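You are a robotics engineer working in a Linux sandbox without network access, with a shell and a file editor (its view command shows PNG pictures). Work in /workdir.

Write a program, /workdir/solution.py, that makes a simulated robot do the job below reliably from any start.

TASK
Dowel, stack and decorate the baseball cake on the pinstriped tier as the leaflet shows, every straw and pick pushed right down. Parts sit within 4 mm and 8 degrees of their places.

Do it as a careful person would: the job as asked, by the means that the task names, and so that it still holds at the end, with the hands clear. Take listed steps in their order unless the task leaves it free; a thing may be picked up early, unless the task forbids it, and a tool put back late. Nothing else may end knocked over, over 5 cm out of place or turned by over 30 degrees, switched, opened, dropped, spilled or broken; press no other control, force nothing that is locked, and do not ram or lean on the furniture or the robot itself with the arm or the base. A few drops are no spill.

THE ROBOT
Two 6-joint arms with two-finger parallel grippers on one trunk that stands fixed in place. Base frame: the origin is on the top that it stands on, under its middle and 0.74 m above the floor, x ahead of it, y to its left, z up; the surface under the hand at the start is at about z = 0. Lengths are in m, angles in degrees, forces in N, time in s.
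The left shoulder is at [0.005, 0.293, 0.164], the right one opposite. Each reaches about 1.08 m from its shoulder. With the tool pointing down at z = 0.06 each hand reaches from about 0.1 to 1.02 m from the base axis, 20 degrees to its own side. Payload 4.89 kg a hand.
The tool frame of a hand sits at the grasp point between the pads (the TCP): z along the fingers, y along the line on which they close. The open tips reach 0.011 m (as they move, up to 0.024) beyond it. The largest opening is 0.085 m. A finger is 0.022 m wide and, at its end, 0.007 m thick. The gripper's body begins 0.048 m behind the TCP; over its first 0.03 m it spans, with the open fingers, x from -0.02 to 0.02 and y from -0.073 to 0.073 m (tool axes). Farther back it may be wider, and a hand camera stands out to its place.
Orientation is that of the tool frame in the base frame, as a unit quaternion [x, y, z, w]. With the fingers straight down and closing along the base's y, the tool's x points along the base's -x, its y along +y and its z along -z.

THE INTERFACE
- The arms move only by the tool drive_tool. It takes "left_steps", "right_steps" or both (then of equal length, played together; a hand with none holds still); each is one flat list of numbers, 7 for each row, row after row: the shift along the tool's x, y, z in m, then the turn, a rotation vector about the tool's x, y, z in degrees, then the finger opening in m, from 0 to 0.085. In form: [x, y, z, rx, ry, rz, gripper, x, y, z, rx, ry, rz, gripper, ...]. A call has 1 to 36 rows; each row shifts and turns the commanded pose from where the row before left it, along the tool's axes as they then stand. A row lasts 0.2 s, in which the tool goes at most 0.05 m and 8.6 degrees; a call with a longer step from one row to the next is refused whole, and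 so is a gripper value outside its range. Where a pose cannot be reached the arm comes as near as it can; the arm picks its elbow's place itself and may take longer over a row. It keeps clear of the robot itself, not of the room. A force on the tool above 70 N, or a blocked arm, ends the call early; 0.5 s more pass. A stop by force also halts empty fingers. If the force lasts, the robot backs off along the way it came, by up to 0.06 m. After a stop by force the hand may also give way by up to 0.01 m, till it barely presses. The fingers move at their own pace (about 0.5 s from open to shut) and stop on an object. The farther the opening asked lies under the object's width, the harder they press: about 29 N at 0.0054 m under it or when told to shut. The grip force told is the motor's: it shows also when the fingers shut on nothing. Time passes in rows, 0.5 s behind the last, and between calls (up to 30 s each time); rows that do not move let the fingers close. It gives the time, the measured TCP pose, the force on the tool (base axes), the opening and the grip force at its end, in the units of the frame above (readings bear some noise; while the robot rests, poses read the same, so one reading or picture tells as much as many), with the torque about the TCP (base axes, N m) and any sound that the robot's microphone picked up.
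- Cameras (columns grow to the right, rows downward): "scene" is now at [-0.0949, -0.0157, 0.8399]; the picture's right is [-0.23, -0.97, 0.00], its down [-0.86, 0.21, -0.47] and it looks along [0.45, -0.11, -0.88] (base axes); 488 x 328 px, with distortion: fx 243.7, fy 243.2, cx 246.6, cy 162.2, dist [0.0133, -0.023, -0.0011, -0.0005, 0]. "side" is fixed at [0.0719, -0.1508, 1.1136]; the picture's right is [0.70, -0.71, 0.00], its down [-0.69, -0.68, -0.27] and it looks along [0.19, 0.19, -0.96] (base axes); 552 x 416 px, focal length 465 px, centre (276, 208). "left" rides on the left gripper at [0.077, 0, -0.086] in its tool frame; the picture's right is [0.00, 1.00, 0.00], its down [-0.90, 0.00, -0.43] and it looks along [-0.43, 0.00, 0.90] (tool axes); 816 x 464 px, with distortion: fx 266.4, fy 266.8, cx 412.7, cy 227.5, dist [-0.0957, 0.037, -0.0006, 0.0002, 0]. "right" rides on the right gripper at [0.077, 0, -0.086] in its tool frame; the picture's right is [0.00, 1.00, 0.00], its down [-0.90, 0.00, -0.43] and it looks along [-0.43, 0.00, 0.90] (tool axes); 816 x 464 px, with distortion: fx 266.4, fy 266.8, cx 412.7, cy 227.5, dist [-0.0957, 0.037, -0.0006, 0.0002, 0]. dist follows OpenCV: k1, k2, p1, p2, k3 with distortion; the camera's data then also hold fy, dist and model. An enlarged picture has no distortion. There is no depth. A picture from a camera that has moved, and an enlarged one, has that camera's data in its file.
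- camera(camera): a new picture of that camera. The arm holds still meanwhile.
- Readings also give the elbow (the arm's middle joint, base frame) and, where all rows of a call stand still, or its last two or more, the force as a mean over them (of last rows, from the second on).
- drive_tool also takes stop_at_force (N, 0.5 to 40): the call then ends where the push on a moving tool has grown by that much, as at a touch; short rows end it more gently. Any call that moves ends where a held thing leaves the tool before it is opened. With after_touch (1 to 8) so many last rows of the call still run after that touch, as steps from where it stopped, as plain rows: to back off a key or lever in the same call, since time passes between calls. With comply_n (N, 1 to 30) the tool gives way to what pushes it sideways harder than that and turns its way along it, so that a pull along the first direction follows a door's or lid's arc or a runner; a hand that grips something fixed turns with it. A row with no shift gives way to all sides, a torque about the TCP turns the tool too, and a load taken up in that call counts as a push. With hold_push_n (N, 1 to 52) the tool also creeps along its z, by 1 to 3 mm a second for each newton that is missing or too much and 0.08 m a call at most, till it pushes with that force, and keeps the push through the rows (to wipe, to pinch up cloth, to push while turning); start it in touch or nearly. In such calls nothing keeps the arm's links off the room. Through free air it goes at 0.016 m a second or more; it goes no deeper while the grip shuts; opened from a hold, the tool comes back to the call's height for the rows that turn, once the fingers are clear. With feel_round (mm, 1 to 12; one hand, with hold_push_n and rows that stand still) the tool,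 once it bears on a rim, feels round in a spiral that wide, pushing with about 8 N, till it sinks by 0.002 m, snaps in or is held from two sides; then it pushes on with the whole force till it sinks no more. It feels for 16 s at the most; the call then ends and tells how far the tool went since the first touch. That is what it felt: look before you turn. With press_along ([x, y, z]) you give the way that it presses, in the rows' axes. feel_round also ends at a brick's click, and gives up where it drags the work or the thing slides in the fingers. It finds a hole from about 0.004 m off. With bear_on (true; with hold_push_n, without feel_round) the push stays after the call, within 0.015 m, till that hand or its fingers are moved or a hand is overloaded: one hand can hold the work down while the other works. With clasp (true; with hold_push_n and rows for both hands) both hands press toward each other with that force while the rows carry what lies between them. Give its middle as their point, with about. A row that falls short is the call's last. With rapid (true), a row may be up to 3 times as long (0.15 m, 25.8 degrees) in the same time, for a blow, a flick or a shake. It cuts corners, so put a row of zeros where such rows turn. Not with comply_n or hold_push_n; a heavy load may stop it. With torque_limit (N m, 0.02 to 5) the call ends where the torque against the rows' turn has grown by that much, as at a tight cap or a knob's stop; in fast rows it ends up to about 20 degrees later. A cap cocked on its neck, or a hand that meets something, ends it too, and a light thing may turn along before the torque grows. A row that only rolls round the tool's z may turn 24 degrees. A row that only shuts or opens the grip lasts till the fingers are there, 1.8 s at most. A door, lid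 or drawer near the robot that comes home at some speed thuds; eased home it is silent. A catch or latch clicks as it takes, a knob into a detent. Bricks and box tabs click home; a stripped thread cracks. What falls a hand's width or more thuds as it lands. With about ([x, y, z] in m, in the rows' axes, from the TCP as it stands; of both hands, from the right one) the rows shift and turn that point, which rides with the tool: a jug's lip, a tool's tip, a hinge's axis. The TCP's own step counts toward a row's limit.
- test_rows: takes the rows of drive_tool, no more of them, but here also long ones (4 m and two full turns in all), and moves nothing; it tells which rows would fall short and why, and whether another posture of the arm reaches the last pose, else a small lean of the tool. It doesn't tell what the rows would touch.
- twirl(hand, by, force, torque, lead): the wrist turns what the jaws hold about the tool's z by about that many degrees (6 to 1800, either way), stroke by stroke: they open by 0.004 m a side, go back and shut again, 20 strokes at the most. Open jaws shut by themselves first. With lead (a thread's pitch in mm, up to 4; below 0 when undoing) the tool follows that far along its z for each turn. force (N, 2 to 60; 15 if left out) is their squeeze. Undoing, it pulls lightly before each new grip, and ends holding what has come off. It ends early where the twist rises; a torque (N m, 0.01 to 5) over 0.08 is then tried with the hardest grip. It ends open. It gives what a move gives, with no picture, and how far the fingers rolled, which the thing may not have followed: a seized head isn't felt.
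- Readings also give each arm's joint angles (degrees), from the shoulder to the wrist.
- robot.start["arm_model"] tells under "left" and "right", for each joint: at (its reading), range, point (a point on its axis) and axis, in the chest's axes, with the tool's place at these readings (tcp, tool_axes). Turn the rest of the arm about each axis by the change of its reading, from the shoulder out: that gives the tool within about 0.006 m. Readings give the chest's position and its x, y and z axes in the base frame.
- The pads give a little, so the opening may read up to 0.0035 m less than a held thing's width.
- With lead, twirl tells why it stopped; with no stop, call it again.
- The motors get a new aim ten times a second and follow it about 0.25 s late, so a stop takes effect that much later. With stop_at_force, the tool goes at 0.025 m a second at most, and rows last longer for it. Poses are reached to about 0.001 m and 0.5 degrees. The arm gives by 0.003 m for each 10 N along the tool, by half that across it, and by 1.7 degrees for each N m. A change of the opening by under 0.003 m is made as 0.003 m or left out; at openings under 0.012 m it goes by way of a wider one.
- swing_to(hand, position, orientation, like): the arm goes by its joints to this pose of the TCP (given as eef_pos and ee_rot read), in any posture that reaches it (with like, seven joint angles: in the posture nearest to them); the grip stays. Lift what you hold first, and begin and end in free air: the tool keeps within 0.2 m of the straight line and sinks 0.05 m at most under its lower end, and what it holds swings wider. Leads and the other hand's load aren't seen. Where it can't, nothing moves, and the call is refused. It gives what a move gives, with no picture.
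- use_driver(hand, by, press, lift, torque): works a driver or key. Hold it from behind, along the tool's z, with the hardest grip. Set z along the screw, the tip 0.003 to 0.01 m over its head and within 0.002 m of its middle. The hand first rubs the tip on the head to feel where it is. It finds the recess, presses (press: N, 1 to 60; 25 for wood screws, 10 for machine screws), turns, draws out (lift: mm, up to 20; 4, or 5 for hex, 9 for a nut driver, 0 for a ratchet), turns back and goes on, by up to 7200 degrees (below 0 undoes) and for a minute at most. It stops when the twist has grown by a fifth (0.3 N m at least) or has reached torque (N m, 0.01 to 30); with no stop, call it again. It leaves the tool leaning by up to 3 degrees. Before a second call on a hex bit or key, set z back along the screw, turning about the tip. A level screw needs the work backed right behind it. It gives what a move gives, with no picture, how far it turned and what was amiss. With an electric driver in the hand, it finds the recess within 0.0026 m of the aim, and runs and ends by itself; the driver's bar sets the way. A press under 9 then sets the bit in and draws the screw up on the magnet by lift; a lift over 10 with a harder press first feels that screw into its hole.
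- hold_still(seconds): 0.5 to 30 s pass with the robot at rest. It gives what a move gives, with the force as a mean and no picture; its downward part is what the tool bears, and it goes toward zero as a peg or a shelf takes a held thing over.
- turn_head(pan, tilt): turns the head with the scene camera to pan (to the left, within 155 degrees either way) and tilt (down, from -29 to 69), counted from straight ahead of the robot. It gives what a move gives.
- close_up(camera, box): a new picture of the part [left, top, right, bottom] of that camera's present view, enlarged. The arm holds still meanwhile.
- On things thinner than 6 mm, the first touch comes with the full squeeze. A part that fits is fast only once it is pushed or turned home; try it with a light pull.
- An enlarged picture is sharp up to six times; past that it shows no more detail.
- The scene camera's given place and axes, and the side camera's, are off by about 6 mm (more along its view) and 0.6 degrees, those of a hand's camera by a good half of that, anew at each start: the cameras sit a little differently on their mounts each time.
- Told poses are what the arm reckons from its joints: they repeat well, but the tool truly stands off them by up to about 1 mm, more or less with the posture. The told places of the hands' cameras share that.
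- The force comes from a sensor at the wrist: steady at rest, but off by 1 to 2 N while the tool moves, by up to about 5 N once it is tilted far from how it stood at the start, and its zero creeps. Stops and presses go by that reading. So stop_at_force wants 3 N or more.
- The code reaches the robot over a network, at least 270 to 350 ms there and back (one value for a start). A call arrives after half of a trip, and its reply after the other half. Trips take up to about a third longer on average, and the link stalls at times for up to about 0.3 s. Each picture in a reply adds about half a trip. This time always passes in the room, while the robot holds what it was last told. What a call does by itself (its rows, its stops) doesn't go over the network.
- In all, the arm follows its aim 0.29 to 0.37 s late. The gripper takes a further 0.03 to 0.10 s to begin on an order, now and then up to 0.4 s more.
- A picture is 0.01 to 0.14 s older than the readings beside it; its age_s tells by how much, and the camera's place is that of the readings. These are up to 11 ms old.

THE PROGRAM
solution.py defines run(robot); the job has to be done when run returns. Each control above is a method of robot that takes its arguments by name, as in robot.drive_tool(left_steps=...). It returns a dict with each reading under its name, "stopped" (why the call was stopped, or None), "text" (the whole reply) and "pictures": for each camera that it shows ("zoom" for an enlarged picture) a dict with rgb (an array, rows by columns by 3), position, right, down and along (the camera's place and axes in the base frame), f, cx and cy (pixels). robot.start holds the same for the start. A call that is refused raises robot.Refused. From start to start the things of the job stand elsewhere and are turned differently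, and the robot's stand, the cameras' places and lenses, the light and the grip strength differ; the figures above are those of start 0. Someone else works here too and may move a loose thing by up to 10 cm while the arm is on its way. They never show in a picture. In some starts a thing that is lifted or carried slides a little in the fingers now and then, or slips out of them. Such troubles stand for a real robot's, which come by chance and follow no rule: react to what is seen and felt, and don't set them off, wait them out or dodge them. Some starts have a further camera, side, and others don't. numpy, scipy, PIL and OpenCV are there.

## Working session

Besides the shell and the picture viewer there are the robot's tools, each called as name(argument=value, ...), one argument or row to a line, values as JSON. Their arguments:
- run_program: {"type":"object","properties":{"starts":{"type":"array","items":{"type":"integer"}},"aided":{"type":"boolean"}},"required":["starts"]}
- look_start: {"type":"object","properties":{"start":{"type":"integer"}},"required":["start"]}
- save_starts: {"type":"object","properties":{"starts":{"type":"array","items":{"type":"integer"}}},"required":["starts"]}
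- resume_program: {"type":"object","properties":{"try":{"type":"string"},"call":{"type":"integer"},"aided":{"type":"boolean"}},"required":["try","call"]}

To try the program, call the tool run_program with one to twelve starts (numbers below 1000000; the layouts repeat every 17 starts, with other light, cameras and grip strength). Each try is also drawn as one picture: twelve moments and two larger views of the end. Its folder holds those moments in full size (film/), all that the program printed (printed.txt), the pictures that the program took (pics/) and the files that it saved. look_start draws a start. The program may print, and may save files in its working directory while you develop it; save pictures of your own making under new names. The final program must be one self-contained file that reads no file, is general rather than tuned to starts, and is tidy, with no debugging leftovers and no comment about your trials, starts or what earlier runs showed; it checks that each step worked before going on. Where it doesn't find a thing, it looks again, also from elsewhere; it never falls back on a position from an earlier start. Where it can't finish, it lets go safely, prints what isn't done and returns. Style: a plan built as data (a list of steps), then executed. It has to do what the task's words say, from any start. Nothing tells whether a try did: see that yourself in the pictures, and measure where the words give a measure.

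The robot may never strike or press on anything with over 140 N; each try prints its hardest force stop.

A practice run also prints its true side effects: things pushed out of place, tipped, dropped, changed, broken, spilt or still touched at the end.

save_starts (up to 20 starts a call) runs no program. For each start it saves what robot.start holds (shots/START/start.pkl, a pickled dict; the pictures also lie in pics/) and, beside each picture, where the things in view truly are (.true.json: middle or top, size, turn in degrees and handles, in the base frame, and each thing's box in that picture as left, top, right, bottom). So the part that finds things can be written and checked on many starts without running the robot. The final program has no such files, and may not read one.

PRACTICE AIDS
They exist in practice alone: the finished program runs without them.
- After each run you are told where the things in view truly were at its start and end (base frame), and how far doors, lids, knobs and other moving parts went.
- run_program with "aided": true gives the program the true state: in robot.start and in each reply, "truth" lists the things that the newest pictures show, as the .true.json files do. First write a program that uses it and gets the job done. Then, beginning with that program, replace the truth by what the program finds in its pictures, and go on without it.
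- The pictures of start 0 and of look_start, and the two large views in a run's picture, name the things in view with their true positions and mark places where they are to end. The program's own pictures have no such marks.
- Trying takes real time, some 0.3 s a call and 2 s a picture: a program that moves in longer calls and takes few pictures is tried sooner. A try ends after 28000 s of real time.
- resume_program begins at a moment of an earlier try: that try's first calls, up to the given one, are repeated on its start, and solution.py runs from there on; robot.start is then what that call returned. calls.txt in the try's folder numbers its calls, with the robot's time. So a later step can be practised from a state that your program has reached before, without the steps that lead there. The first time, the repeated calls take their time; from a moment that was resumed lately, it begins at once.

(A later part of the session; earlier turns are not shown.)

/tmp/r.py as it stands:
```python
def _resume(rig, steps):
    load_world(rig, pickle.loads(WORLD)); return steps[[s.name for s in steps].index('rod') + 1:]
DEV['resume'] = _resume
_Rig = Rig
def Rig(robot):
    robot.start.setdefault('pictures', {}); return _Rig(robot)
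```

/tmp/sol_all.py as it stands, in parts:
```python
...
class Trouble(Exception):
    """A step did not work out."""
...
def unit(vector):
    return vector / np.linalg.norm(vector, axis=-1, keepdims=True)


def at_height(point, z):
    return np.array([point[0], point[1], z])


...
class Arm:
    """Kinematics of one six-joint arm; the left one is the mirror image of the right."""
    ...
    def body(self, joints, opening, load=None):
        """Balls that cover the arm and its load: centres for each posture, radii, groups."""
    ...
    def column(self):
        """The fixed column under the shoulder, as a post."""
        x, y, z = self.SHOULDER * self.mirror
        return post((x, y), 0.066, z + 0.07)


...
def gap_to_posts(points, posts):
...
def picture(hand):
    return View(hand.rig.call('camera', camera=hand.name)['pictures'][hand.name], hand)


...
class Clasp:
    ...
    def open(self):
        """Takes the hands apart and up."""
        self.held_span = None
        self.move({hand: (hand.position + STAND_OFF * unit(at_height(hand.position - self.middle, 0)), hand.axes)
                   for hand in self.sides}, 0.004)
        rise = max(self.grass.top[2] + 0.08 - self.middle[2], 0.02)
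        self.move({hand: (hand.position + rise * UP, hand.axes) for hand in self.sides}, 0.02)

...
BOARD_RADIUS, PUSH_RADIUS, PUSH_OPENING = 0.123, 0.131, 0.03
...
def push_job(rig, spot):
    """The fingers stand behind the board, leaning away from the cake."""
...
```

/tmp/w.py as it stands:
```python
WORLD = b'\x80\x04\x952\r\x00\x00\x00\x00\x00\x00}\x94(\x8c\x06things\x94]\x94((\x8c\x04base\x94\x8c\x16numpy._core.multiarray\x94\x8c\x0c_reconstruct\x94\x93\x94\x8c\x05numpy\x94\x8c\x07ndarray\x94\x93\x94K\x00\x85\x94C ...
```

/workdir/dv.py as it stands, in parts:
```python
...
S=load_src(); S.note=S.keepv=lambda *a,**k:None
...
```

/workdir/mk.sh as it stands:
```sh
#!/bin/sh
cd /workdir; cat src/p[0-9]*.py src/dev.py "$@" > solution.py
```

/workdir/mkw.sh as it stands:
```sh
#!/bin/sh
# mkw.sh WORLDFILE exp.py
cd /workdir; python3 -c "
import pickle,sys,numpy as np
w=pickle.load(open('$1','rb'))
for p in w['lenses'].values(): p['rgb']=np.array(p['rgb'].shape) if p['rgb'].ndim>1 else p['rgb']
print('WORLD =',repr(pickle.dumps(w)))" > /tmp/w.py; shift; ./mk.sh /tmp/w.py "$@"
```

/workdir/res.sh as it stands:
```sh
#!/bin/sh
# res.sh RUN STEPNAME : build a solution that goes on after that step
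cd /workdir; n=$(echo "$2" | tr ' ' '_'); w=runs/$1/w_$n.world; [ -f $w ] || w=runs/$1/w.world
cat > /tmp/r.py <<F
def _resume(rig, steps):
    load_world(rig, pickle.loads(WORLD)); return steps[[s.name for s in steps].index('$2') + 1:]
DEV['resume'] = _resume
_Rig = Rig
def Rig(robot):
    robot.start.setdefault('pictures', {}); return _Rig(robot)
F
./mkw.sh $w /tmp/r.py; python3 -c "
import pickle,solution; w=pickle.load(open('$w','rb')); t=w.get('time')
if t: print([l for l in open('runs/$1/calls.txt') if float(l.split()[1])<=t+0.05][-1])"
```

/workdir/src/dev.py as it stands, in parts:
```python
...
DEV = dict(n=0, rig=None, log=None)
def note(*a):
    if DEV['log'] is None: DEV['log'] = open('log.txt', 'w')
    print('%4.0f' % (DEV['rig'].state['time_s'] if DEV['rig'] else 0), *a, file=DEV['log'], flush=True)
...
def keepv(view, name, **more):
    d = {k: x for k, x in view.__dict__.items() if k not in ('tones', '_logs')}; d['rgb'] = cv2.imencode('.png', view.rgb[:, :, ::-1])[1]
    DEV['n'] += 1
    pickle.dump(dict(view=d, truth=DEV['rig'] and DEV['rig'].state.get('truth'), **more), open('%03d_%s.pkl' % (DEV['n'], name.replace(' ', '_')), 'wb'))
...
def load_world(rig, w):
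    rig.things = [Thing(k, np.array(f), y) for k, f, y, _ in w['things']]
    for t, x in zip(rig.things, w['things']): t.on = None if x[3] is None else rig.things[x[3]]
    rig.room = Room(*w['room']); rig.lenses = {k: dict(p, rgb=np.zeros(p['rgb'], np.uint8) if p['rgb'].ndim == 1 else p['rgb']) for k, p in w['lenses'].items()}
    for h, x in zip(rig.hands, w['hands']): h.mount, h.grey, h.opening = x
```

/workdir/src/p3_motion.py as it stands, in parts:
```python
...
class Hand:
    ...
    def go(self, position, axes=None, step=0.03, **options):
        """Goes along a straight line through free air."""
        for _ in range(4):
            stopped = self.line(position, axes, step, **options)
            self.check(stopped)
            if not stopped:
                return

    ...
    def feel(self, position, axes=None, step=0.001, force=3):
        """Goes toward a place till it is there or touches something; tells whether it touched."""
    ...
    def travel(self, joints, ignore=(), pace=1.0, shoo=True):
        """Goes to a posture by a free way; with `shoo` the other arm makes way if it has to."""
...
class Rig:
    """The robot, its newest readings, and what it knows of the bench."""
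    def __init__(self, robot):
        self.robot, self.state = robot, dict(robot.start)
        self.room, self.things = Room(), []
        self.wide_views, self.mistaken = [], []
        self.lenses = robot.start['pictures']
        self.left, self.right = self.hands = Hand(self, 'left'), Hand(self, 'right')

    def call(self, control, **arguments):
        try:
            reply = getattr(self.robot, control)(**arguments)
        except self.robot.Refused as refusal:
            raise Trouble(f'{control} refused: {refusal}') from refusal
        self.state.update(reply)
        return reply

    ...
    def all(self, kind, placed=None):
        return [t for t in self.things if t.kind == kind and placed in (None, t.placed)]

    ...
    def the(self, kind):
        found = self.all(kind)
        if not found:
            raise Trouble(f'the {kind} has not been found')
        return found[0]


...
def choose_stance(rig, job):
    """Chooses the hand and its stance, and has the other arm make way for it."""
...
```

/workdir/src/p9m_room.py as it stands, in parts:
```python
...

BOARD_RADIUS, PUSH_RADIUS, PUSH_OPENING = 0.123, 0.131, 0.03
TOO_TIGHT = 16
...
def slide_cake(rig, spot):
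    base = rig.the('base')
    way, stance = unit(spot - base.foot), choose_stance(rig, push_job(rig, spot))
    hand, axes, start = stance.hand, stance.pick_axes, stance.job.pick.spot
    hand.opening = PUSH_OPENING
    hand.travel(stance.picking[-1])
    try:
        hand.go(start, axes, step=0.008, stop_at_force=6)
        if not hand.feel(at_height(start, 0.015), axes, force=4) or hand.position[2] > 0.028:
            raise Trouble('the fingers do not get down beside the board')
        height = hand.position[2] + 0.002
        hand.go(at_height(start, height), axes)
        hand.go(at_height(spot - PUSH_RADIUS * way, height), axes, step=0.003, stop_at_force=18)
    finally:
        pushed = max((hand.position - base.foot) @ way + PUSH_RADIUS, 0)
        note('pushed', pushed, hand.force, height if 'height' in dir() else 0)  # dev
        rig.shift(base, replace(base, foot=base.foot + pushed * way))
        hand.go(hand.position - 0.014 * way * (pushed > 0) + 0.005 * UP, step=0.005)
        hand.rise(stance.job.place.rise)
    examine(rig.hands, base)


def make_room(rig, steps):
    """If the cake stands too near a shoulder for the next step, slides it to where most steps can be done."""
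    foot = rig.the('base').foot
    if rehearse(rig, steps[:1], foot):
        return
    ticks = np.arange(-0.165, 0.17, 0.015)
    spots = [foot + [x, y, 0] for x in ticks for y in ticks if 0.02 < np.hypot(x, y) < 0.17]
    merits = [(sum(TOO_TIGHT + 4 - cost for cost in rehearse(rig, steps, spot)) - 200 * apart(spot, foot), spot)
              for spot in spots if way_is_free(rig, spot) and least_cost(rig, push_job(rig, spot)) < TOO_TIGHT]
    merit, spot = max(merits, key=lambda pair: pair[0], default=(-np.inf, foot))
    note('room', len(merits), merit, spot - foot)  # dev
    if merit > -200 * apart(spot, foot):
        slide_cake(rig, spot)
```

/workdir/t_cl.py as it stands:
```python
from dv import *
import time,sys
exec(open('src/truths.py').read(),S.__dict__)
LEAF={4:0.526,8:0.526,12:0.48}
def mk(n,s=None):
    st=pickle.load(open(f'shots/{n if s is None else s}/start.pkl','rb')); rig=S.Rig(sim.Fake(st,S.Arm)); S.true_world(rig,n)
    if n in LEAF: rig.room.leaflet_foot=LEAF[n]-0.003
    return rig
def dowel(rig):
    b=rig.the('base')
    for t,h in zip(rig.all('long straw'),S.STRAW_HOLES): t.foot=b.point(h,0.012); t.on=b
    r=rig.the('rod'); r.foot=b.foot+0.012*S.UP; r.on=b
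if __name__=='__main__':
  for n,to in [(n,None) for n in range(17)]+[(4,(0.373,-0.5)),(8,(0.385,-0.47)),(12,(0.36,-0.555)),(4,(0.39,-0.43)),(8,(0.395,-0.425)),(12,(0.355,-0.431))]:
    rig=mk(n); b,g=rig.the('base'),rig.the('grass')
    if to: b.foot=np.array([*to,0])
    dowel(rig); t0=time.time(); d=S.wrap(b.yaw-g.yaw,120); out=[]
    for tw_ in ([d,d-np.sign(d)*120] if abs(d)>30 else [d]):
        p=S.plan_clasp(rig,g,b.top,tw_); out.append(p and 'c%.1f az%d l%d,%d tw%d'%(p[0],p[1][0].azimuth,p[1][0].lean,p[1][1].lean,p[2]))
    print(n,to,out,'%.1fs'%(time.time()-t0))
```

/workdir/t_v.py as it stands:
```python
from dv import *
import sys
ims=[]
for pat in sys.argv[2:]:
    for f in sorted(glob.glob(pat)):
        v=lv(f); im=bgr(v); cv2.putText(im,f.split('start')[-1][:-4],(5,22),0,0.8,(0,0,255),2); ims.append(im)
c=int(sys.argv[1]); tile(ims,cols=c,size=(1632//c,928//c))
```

View /workdir/v/a.png

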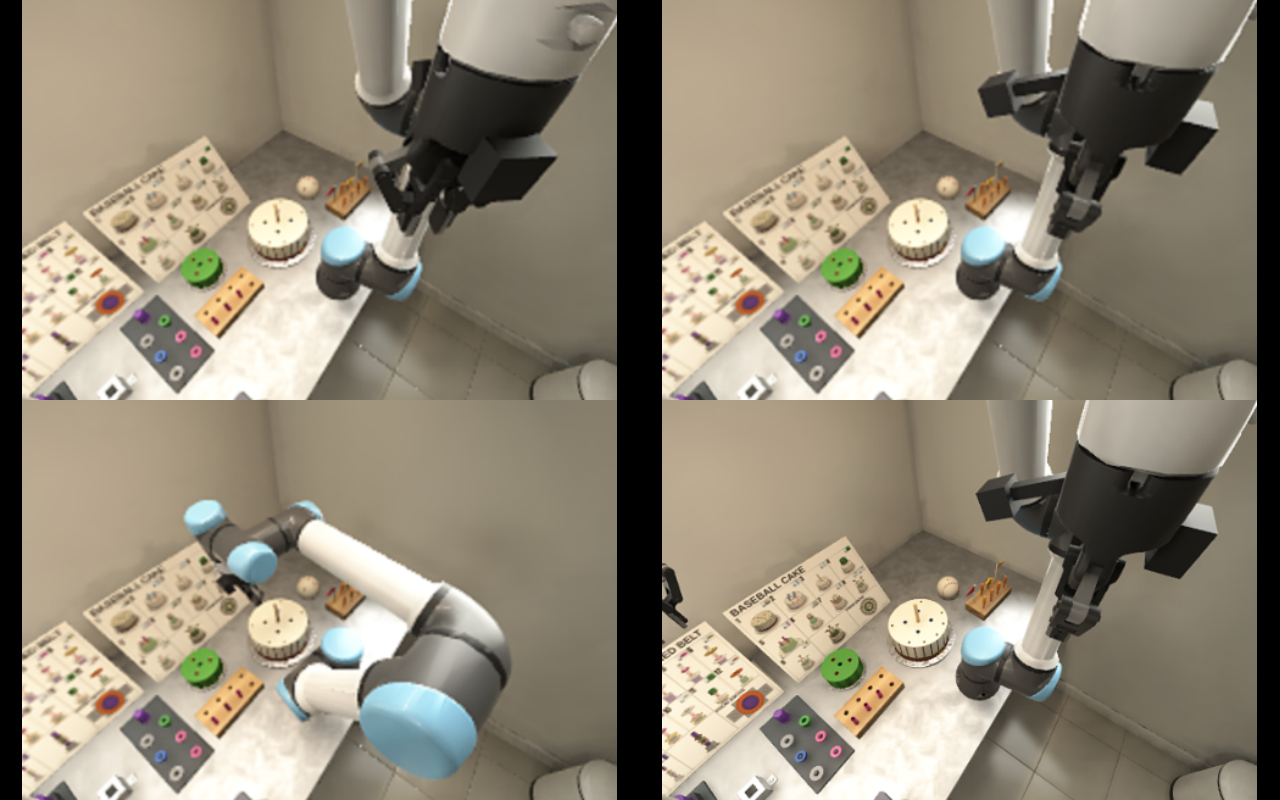

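```bash
cd /workdir && cat e10.py | head -20; cat > e23.py <<'F'
def run(robot):
    robot.start.setdefault('pictures', {})
    rig = DEV['rig'] = Rig(robot); load_world(rig, pickle.loads(WORLD))
    base = rig.the('base'); spot = base.foot + [0.075, -0.045, 0]
    way, stance = unit(spot - base.foot), choose_stance(rig, push_job(rig, spot))
    hand, axes, start = stance.hand, stance.pick_axes, stance.job.pick.spot
    hand.opening = PUSH_OPENING
    hand.travel(stance.picking[-1]); note(hand.position, start, hand.joints, hand.partner.joints)
    hand.go(start, axes, step=0.008, stop_at_force=6); note(hand.position, rig.state['text'][:600])
    keepv(picture(hand), 'push')
    t = hand.feel(at_height(start, 0.015), axes, force=4); note(t, hand.position, hand.width, rig.state['text'][:900])
    keepv(picture(hand), 'push')
    rig.call('camera', camera='scene')
F
./res.sh 036_start4 rod; ./mkw.sh runs/036_start4/w_rod.world e23.py
```

```text
def run(robot):
    rig = Rig(robot); R, L = rig.right, rig.left
    true_world(rig, TRUTHS[4])
    b = rig.the('base'); az = 140; W = 0.03
    axes = fingers_down(az + 180, 6)
    spot = b.foot + 0.145 * toward(az) + 0.03 * UP
    v = Visit(spot + 0.02 * UP, 0.14, W, [])
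    q = v.postures(L.arm, axes[None])[0]; print(q)
    R.make_way(q); print(R.joints)
    L.opening = W; print(L.space().gaps(q, W))
    L.travel(q[-1]); L.line(spot + 0.003 * UP); show(L)
    L.line(spot - 0.012 * UP, step=0.001, stop_at_force=4); show(L, 'table')
    L.line(L.position + 0.002 * UP); show(L)
    snap(rig, "left", "push0", [250, 140, 570, 320])
    for k in range(5):
        L.line(L.position - 0.018 * toward(az), step=0.004); show(L)
        snap(rig, 'left', 'push%d' % (k + 1)); print(brief(tr(rig, 'pinstr')))
    L.line(L.position + 0.01 * toward(az) + 0.01 * UP); L.line(L.position + 0.12 * UP + 0.03 * toward(az))
105 280.0 s drive_tool
```

resume_program(
  try="036_start4",
  call=105,
  aided=true,
)

```text
start 4: the program ran to its end; ended at 308 s after 7 calls; force stops 0; side effects: none; picture: runs/037_start4/film.png
truly, at the start (base frame, m): pinstriped tier middle [0.315, -0.429, 0.054], turned -94.0 degrees; grass tier middle [0.431, -0.18, 0.031], turned -86.0 degrees; baseball tier middle [0.369, -0.666, 0.039], turned -27.0 degrees; long dowel straw middle [0.26, -0.231, 0.067], turned 90.0 degrees; long dowel straw middle [0.306, -0.139, 0.067], turned 90.0 degrees; long dowel straw middle [0.306, -0.185, 0.067], turned 90.0 degrees; long dowel straw middle [0.306, -0.231, 0.067], turned 90.0 degrees; short dowel straw middle [0.26, -0.093, 0.049], turned 90.0 degrees; short dowel straw middle [0.26, -0.139, 0.049], turned 90.0 degrees; short dowel straw middle [0.26, -0.185, 0.049], turned 90.0 degrees; centre rod middle [0.306, -0.093, 0.099], turned 90.0 degrees; bat candle middle [0.231, -0.702, 0.063], turned 86.0 degrees; pennant middle [0.237, -0.628, 0.072], turned 86.0 degrees; pennant middle [0.222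, -0.822, 0.072], turned -94.0 degrees; star topper middle [0.227, -0.748, 0.061], turned -94.0 degrees; cake leaflet middle [0.622, -0.275, 0.133], turned -90.0 degrees
truly, at the end (base frame, m): pinstriped tier middle [0.315, -0.429, 0.054], turned -94.0 degrees; grass tier middle [0.431, -0.18, 0.031], turned -86.0 degrees; baseball tier middle [0.369, -0.666, 0.039], turned -27.0 degrees; long dowel straw middle [0.343, -0.462, 0.059], turned 32.0 degrees; long dowel straw middle [0.287, -0.396, 0.059], turned 35.0 degrees; long dowel straw middle [0.282, -0.457, 0.059], turned 31.0 degrees; long dowel straw middle [0.347, -0.401, 0.059], turned 49.0 degrees; short dowel straw middle [0.261, -0.093, 0.049], turned 90.0 degrees; short dowel straw middle [0.261, -0.139, 0.049], turned 90.0 degrees; short dowel straw middle [0.261, -0.185, 0.049], turned 90.0 degrees; centre rod middle [0.314, -0.429, 0.106], turned 20.0 degrees; bat candle middle [0.189, -0.653, 0.063], turned 86.0 degrees; bat candle middle [0.185, -0.698, 0.063], turned 86.0 degrees; bat candle middle [0.182, -0.744, 0.063], turned 86.0 degrees; bat candle middle [0.178, -0.79, 0.063], turned 86.0 degrees; bat candle middle [0.231, -0.702, 0.063], turned 86.0 degrees
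```

```bash
cd /workdir; cat runs/037_start4/log.txt; grep -rn "table" runs/0*/printed.txt | head -5 | cut -c1-250
```

```text
 286 stance left 6.2 6
 291 [ 0.1906 -0.3536  0.2014] [ 0.1911 -0.3541  0.042 ] [ 71.8  39.3  59.2 103.1  93.9  40.6] [ 99.7 -20.1  54.9  34.9  89.9  89.7]
 299 [ 0.1909 -0.354   0.0425] time_s: 298.7
left_eef_pos: [0.1909, -0.354, 0.0425]
left_ee_rot: [0.268, 0.962, -0.014, 0.051]
left_wrist_force: [-0.2, 0.4, 0.5]
left_mean force: [-0.18, 0.27, 0.39]
left_wrist_torque: [-0.06, -0.03, 0.01]
left_grip_width: 0.0304
left_grasp_force: 0.0
left_joint angles: [71.8, 46.7, 0.0, 70.7, 121.8, 93.9, 40.5]
left_elbow: [0.1499, 0.124, 0.4561]
right_eef_pos: [-0.1025, -0.267, 0.6433]
right_ee_rot: [-0.086, 0.996, 0.001, -0.001]
right_wrist_force: [0.5, 0.4, -0.6]
right_mean force: [0.43, 0.56, -0.53]
right_wrist_torque: [-0.06, 0.09, -0.01]
right_grip_width: 0.0236
right_grasp_force: 0.0
 307 False [ 0.1912 -0.354   0.0281] 0.0304 time_s: 306.6
left_eef_pos: [0.1912, -0.354, 0.0281]
left_ee_rot: [0.263, 0.963, -0.013, 0.05]
left_wrist_force: [-0.3, 0.1, 0.3]
left_mean force: [-0.3, 0.28, 0.47]
left_wrist_torque: [-0.01, -0.04, 0.02]
left_grip_width: 0.0304
left_grasp_force: 0.2
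left_joint angles: [71.8, 47.7, 0.0, 71.1, 123.2, 93.9, 41.1]
left_elbow: [0.1521, 0.1188, 0.45]
right_eef_pos: [-0.1025, -0.267, 0.6433]
right_ee_rot: [-0.086, 0.996, 0.001, -0.001]
right_wrist_force: [0.4, 0.4, -0.5]
right_mean force: [0.4, 0.49, -0.54]
right_wrist_torque: [-0.07, 0.09, -0.01]
right_grip_width: 0.0236
right_grasp_force: 0.0
right_joint angles: [99.7, -20.1, 0.0, 54.9, 34.9, 89.9, 89.7]
right_elbow: [0.078, -0.5651, 0.5631]
left joints allow a turn about the tool's z of: [10.0, -20.0]
chest position: [-0.0, 0.0002, 0.164]
chest axes: [[1.0, 0.0, 0.0], [0.0, 1.0, 0.0], [0.0, 0.0, 1.0]]
head pan, tilt: [-54.9, 49.3]
runs/016_start4/printed.txt:9:table left t 19.0 [ 0.2034 -0.3359  0.0242] F [-0.1  0.9  0.6] w 0.03 g 0.0 stopped in row 15 (left hand): the force on the tool changed by as much as was asked; the commanded pose now lies on the row's line, as far alon
```

```bash
cd /workdir && cat > t_gap.py <<'F'
from t_cl import *
L,R=S.Arm('left'),S.Arm('right')
for ql in ([71.8,46.7,70.7,121.8,93.9,40.5],[71.8,47.7,71.1,123.2,93.9,41.1],[71.8,47.7,71.1,123.2,93.9,53],[71.8,47.7,71.1,123.2,93.9,18]):
    a,ra,ga=L.body(np.array(ql),0.03); b,rb,gb=R.body(np.array([99.7,-20.1,54.9,34.9,89.9,89.7]),0.0236)
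    D=np.linalg.norm(a[0][:,None]-b[0],axis=-1)-ra[:,None]-rb; i,j=np.unravel_index(D.argmin(),D.shape)
    g=S.gap_to_posts(a[0],[R.column()])-ra; k=np.argsort(g)[:3]
    print('arm',round(D.min(),4),a[0][i],ra[i],b[0][j],rb[j],'column',[(round(g[m],4),a[0][m].round(3).tolist(),ra[m]) for m in k])
F
python3 t_gap.py | sed 's/np.float[36][24]//g'; python3 t_v.py 2 'runs/037_start4/*push*'; ls runs/037_start4/pics runs/037_start4/film
```

```text
arm 0.0703 [ 0.106 -0.313  0.136] 0.022 [ 0.011 -0.428  0.164] 0.06 column [((0.0124), [0.156, -0.397, 0.115], (0.02)), ((0.0243), [0.164, -0.387, 0.09], (0.019)), ((0.0269), [0.174, -0.344, 0.232], (0.044))]
arm 0.0723 [ 0.106 -0.314  0.122] 0.022 [ 0.011 -0.428  0.164] 0.06 column [((0.0129), [0.156, -0.398, 0.101], (0.02)), ((0.0246), [0.165, -0.388, 0.076], (0.019)), ((0.0258), [0.171, -0.346, 0.269], (0.05))]
arm 0.0569 [ 0.1   -0.331  0.122] 0.022 [ 0.011 -0.428  0.164] 0.06 column [((0.0099), [0.1, -0.331, 0.122], (0.022)), ((0.0221), [0.167, -0.402, 0.102], (0.02)), ((0.0247), [0.128, -0.33, 0.142], (0.022))]
arm 0.072 [ 0.14  -0.383  0.098] 0.02 [ 0.011 -0.428  0.164] 0.06 column [((0.0023), [0.14, -0.383, 0.098], (0.02)), ((0.017), [0.152, -0.377, 0.074], (0.019)), ((0.0258), [0.171, -0.346, 0.269], (0.05))]
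runs/037_start4/film:
00_0s.png
01_36s.png
02_58s.png
03_74s.png
04_96s.png
05_119s.png
06_144s.png
07_175s.png
08_210s.png
09_233s.png
10_286s.png
11_308s.png

runs/037_start4/pics:
138_left.json
138_left.png
141_left.json
141_left.png
142_scene.json
142_scene.png
```

View /workdir/runs/037_start4/film.png

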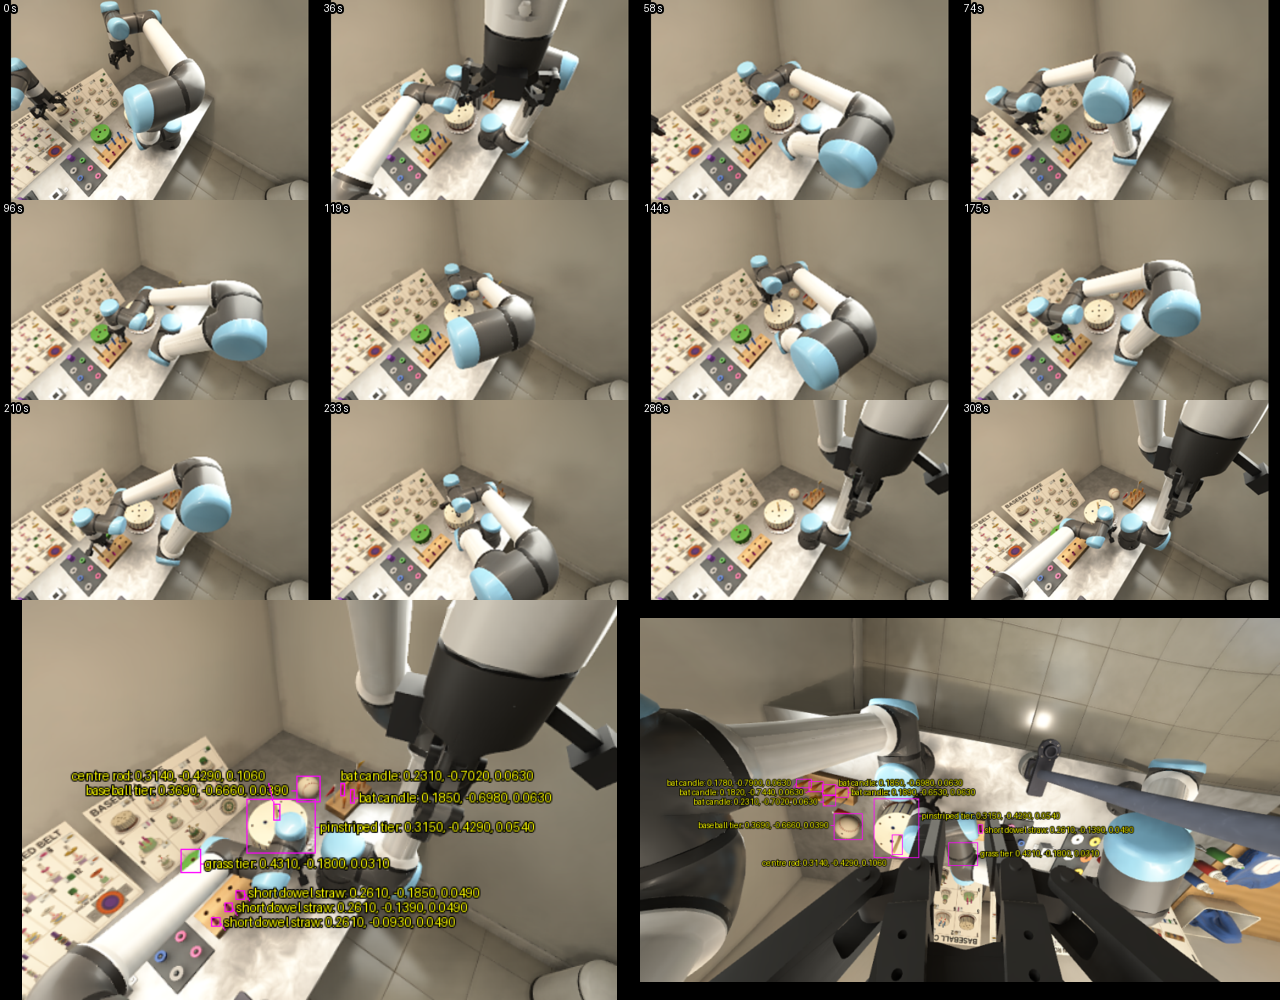

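```bash
cd /workdir && python3 - <<'F'
def sub(path, old, new):
    s=open(path).read(); assert s.count(old)==1,(path,old[:50],s.count(old)); open(path,'w').write(s.replace(old,new))
p='src/p9m_room.py'
sub(p,"BOARD_RADIUS, PUSH_RADIUS, PUSH_OPENING = 0.123, 0.131, 0.03","BOARD_RADIUS, PUSH_RADIUS, PUSH_HEIGHT, PUSH_OPENING = 0.123, 0.131, 0.0275, 0.03")
sub(p,'''        if not hand.feel(at_height(start, 0.015), axes, force=4) or hand.position[2] > 0.028:
            raise Trouble('the fingers do not get down beside the board')
        height = hand.position[2] + 0.002
        hand.go(at_height(start, height), axes)
        hand.go(at_height(spot - PUSH_RADIUS * way, height), axes, step=0.003, stop_at_force=18)
    finally:
        pushed = max((hand.position - base.foot) @ way + PUSH_RADIUS, 0)
        note('pushed', pushed, hand.force, height if 'height' in dir() else 0)  # dev
''','''        hand.go(at_height(start, PUSH_HEIGHT), axes, step=0.002, stop_at_force=4)
        if hand.position[2] > PUSH_HEIGHT + 0.003:
            raise Trouble('the fingers do not get down beside the board')
        hand.go(at_height(spot - PUSH_RADIUS * way, PUSH_HEIGHT), axes, step=0.003, stop_at_force=18)
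    except Trouble:
        rig.barred_ways.append(way)
        raise
    finally:
        pushed = max((hand.position - base.foot) @ way + PUSH_RADIUS, 0)
        note('pushed', pushed, hand.force, hand.position)  # dev
''')
sub(p,'''    spots = [foot + [x, y, 0] for x in ticks for y in ticks if 0.02 < np.hypot(x, y) < 0.17]
''','''    shifts = [np.array([x, y, 0]) for x in ticks for y in ticks if 0.02 < np.hypot(x, y) < 0.17]
    spots = [foot + shift for shift in shifts if all(unit(shift) @ way < 0.995 for way in rig.barred_ways)]
''')
sub('src/p3_motion.py',"self.wide_views, self.mistaken = [], []","self.wide_views, self.mistaken, self.barred_ways = [], [], []")
F
sed -n 1,200p src/p9m_room.py | grep -n "merits" ; ./mk.sh; python3 -c "import solution"
```

```text
72:    merits = [(sum(TOO_TIGHT + 4 - cost for cost in rehearse(rig, steps, spot)) - 200 * apart(spot, foot), spot)
74:    merit, spot = max(merits, key=lambda pair: pair[0], default=(-np.inf, foot))
75:    note('room', len(merits), merit, spot - foot)  # dev
```

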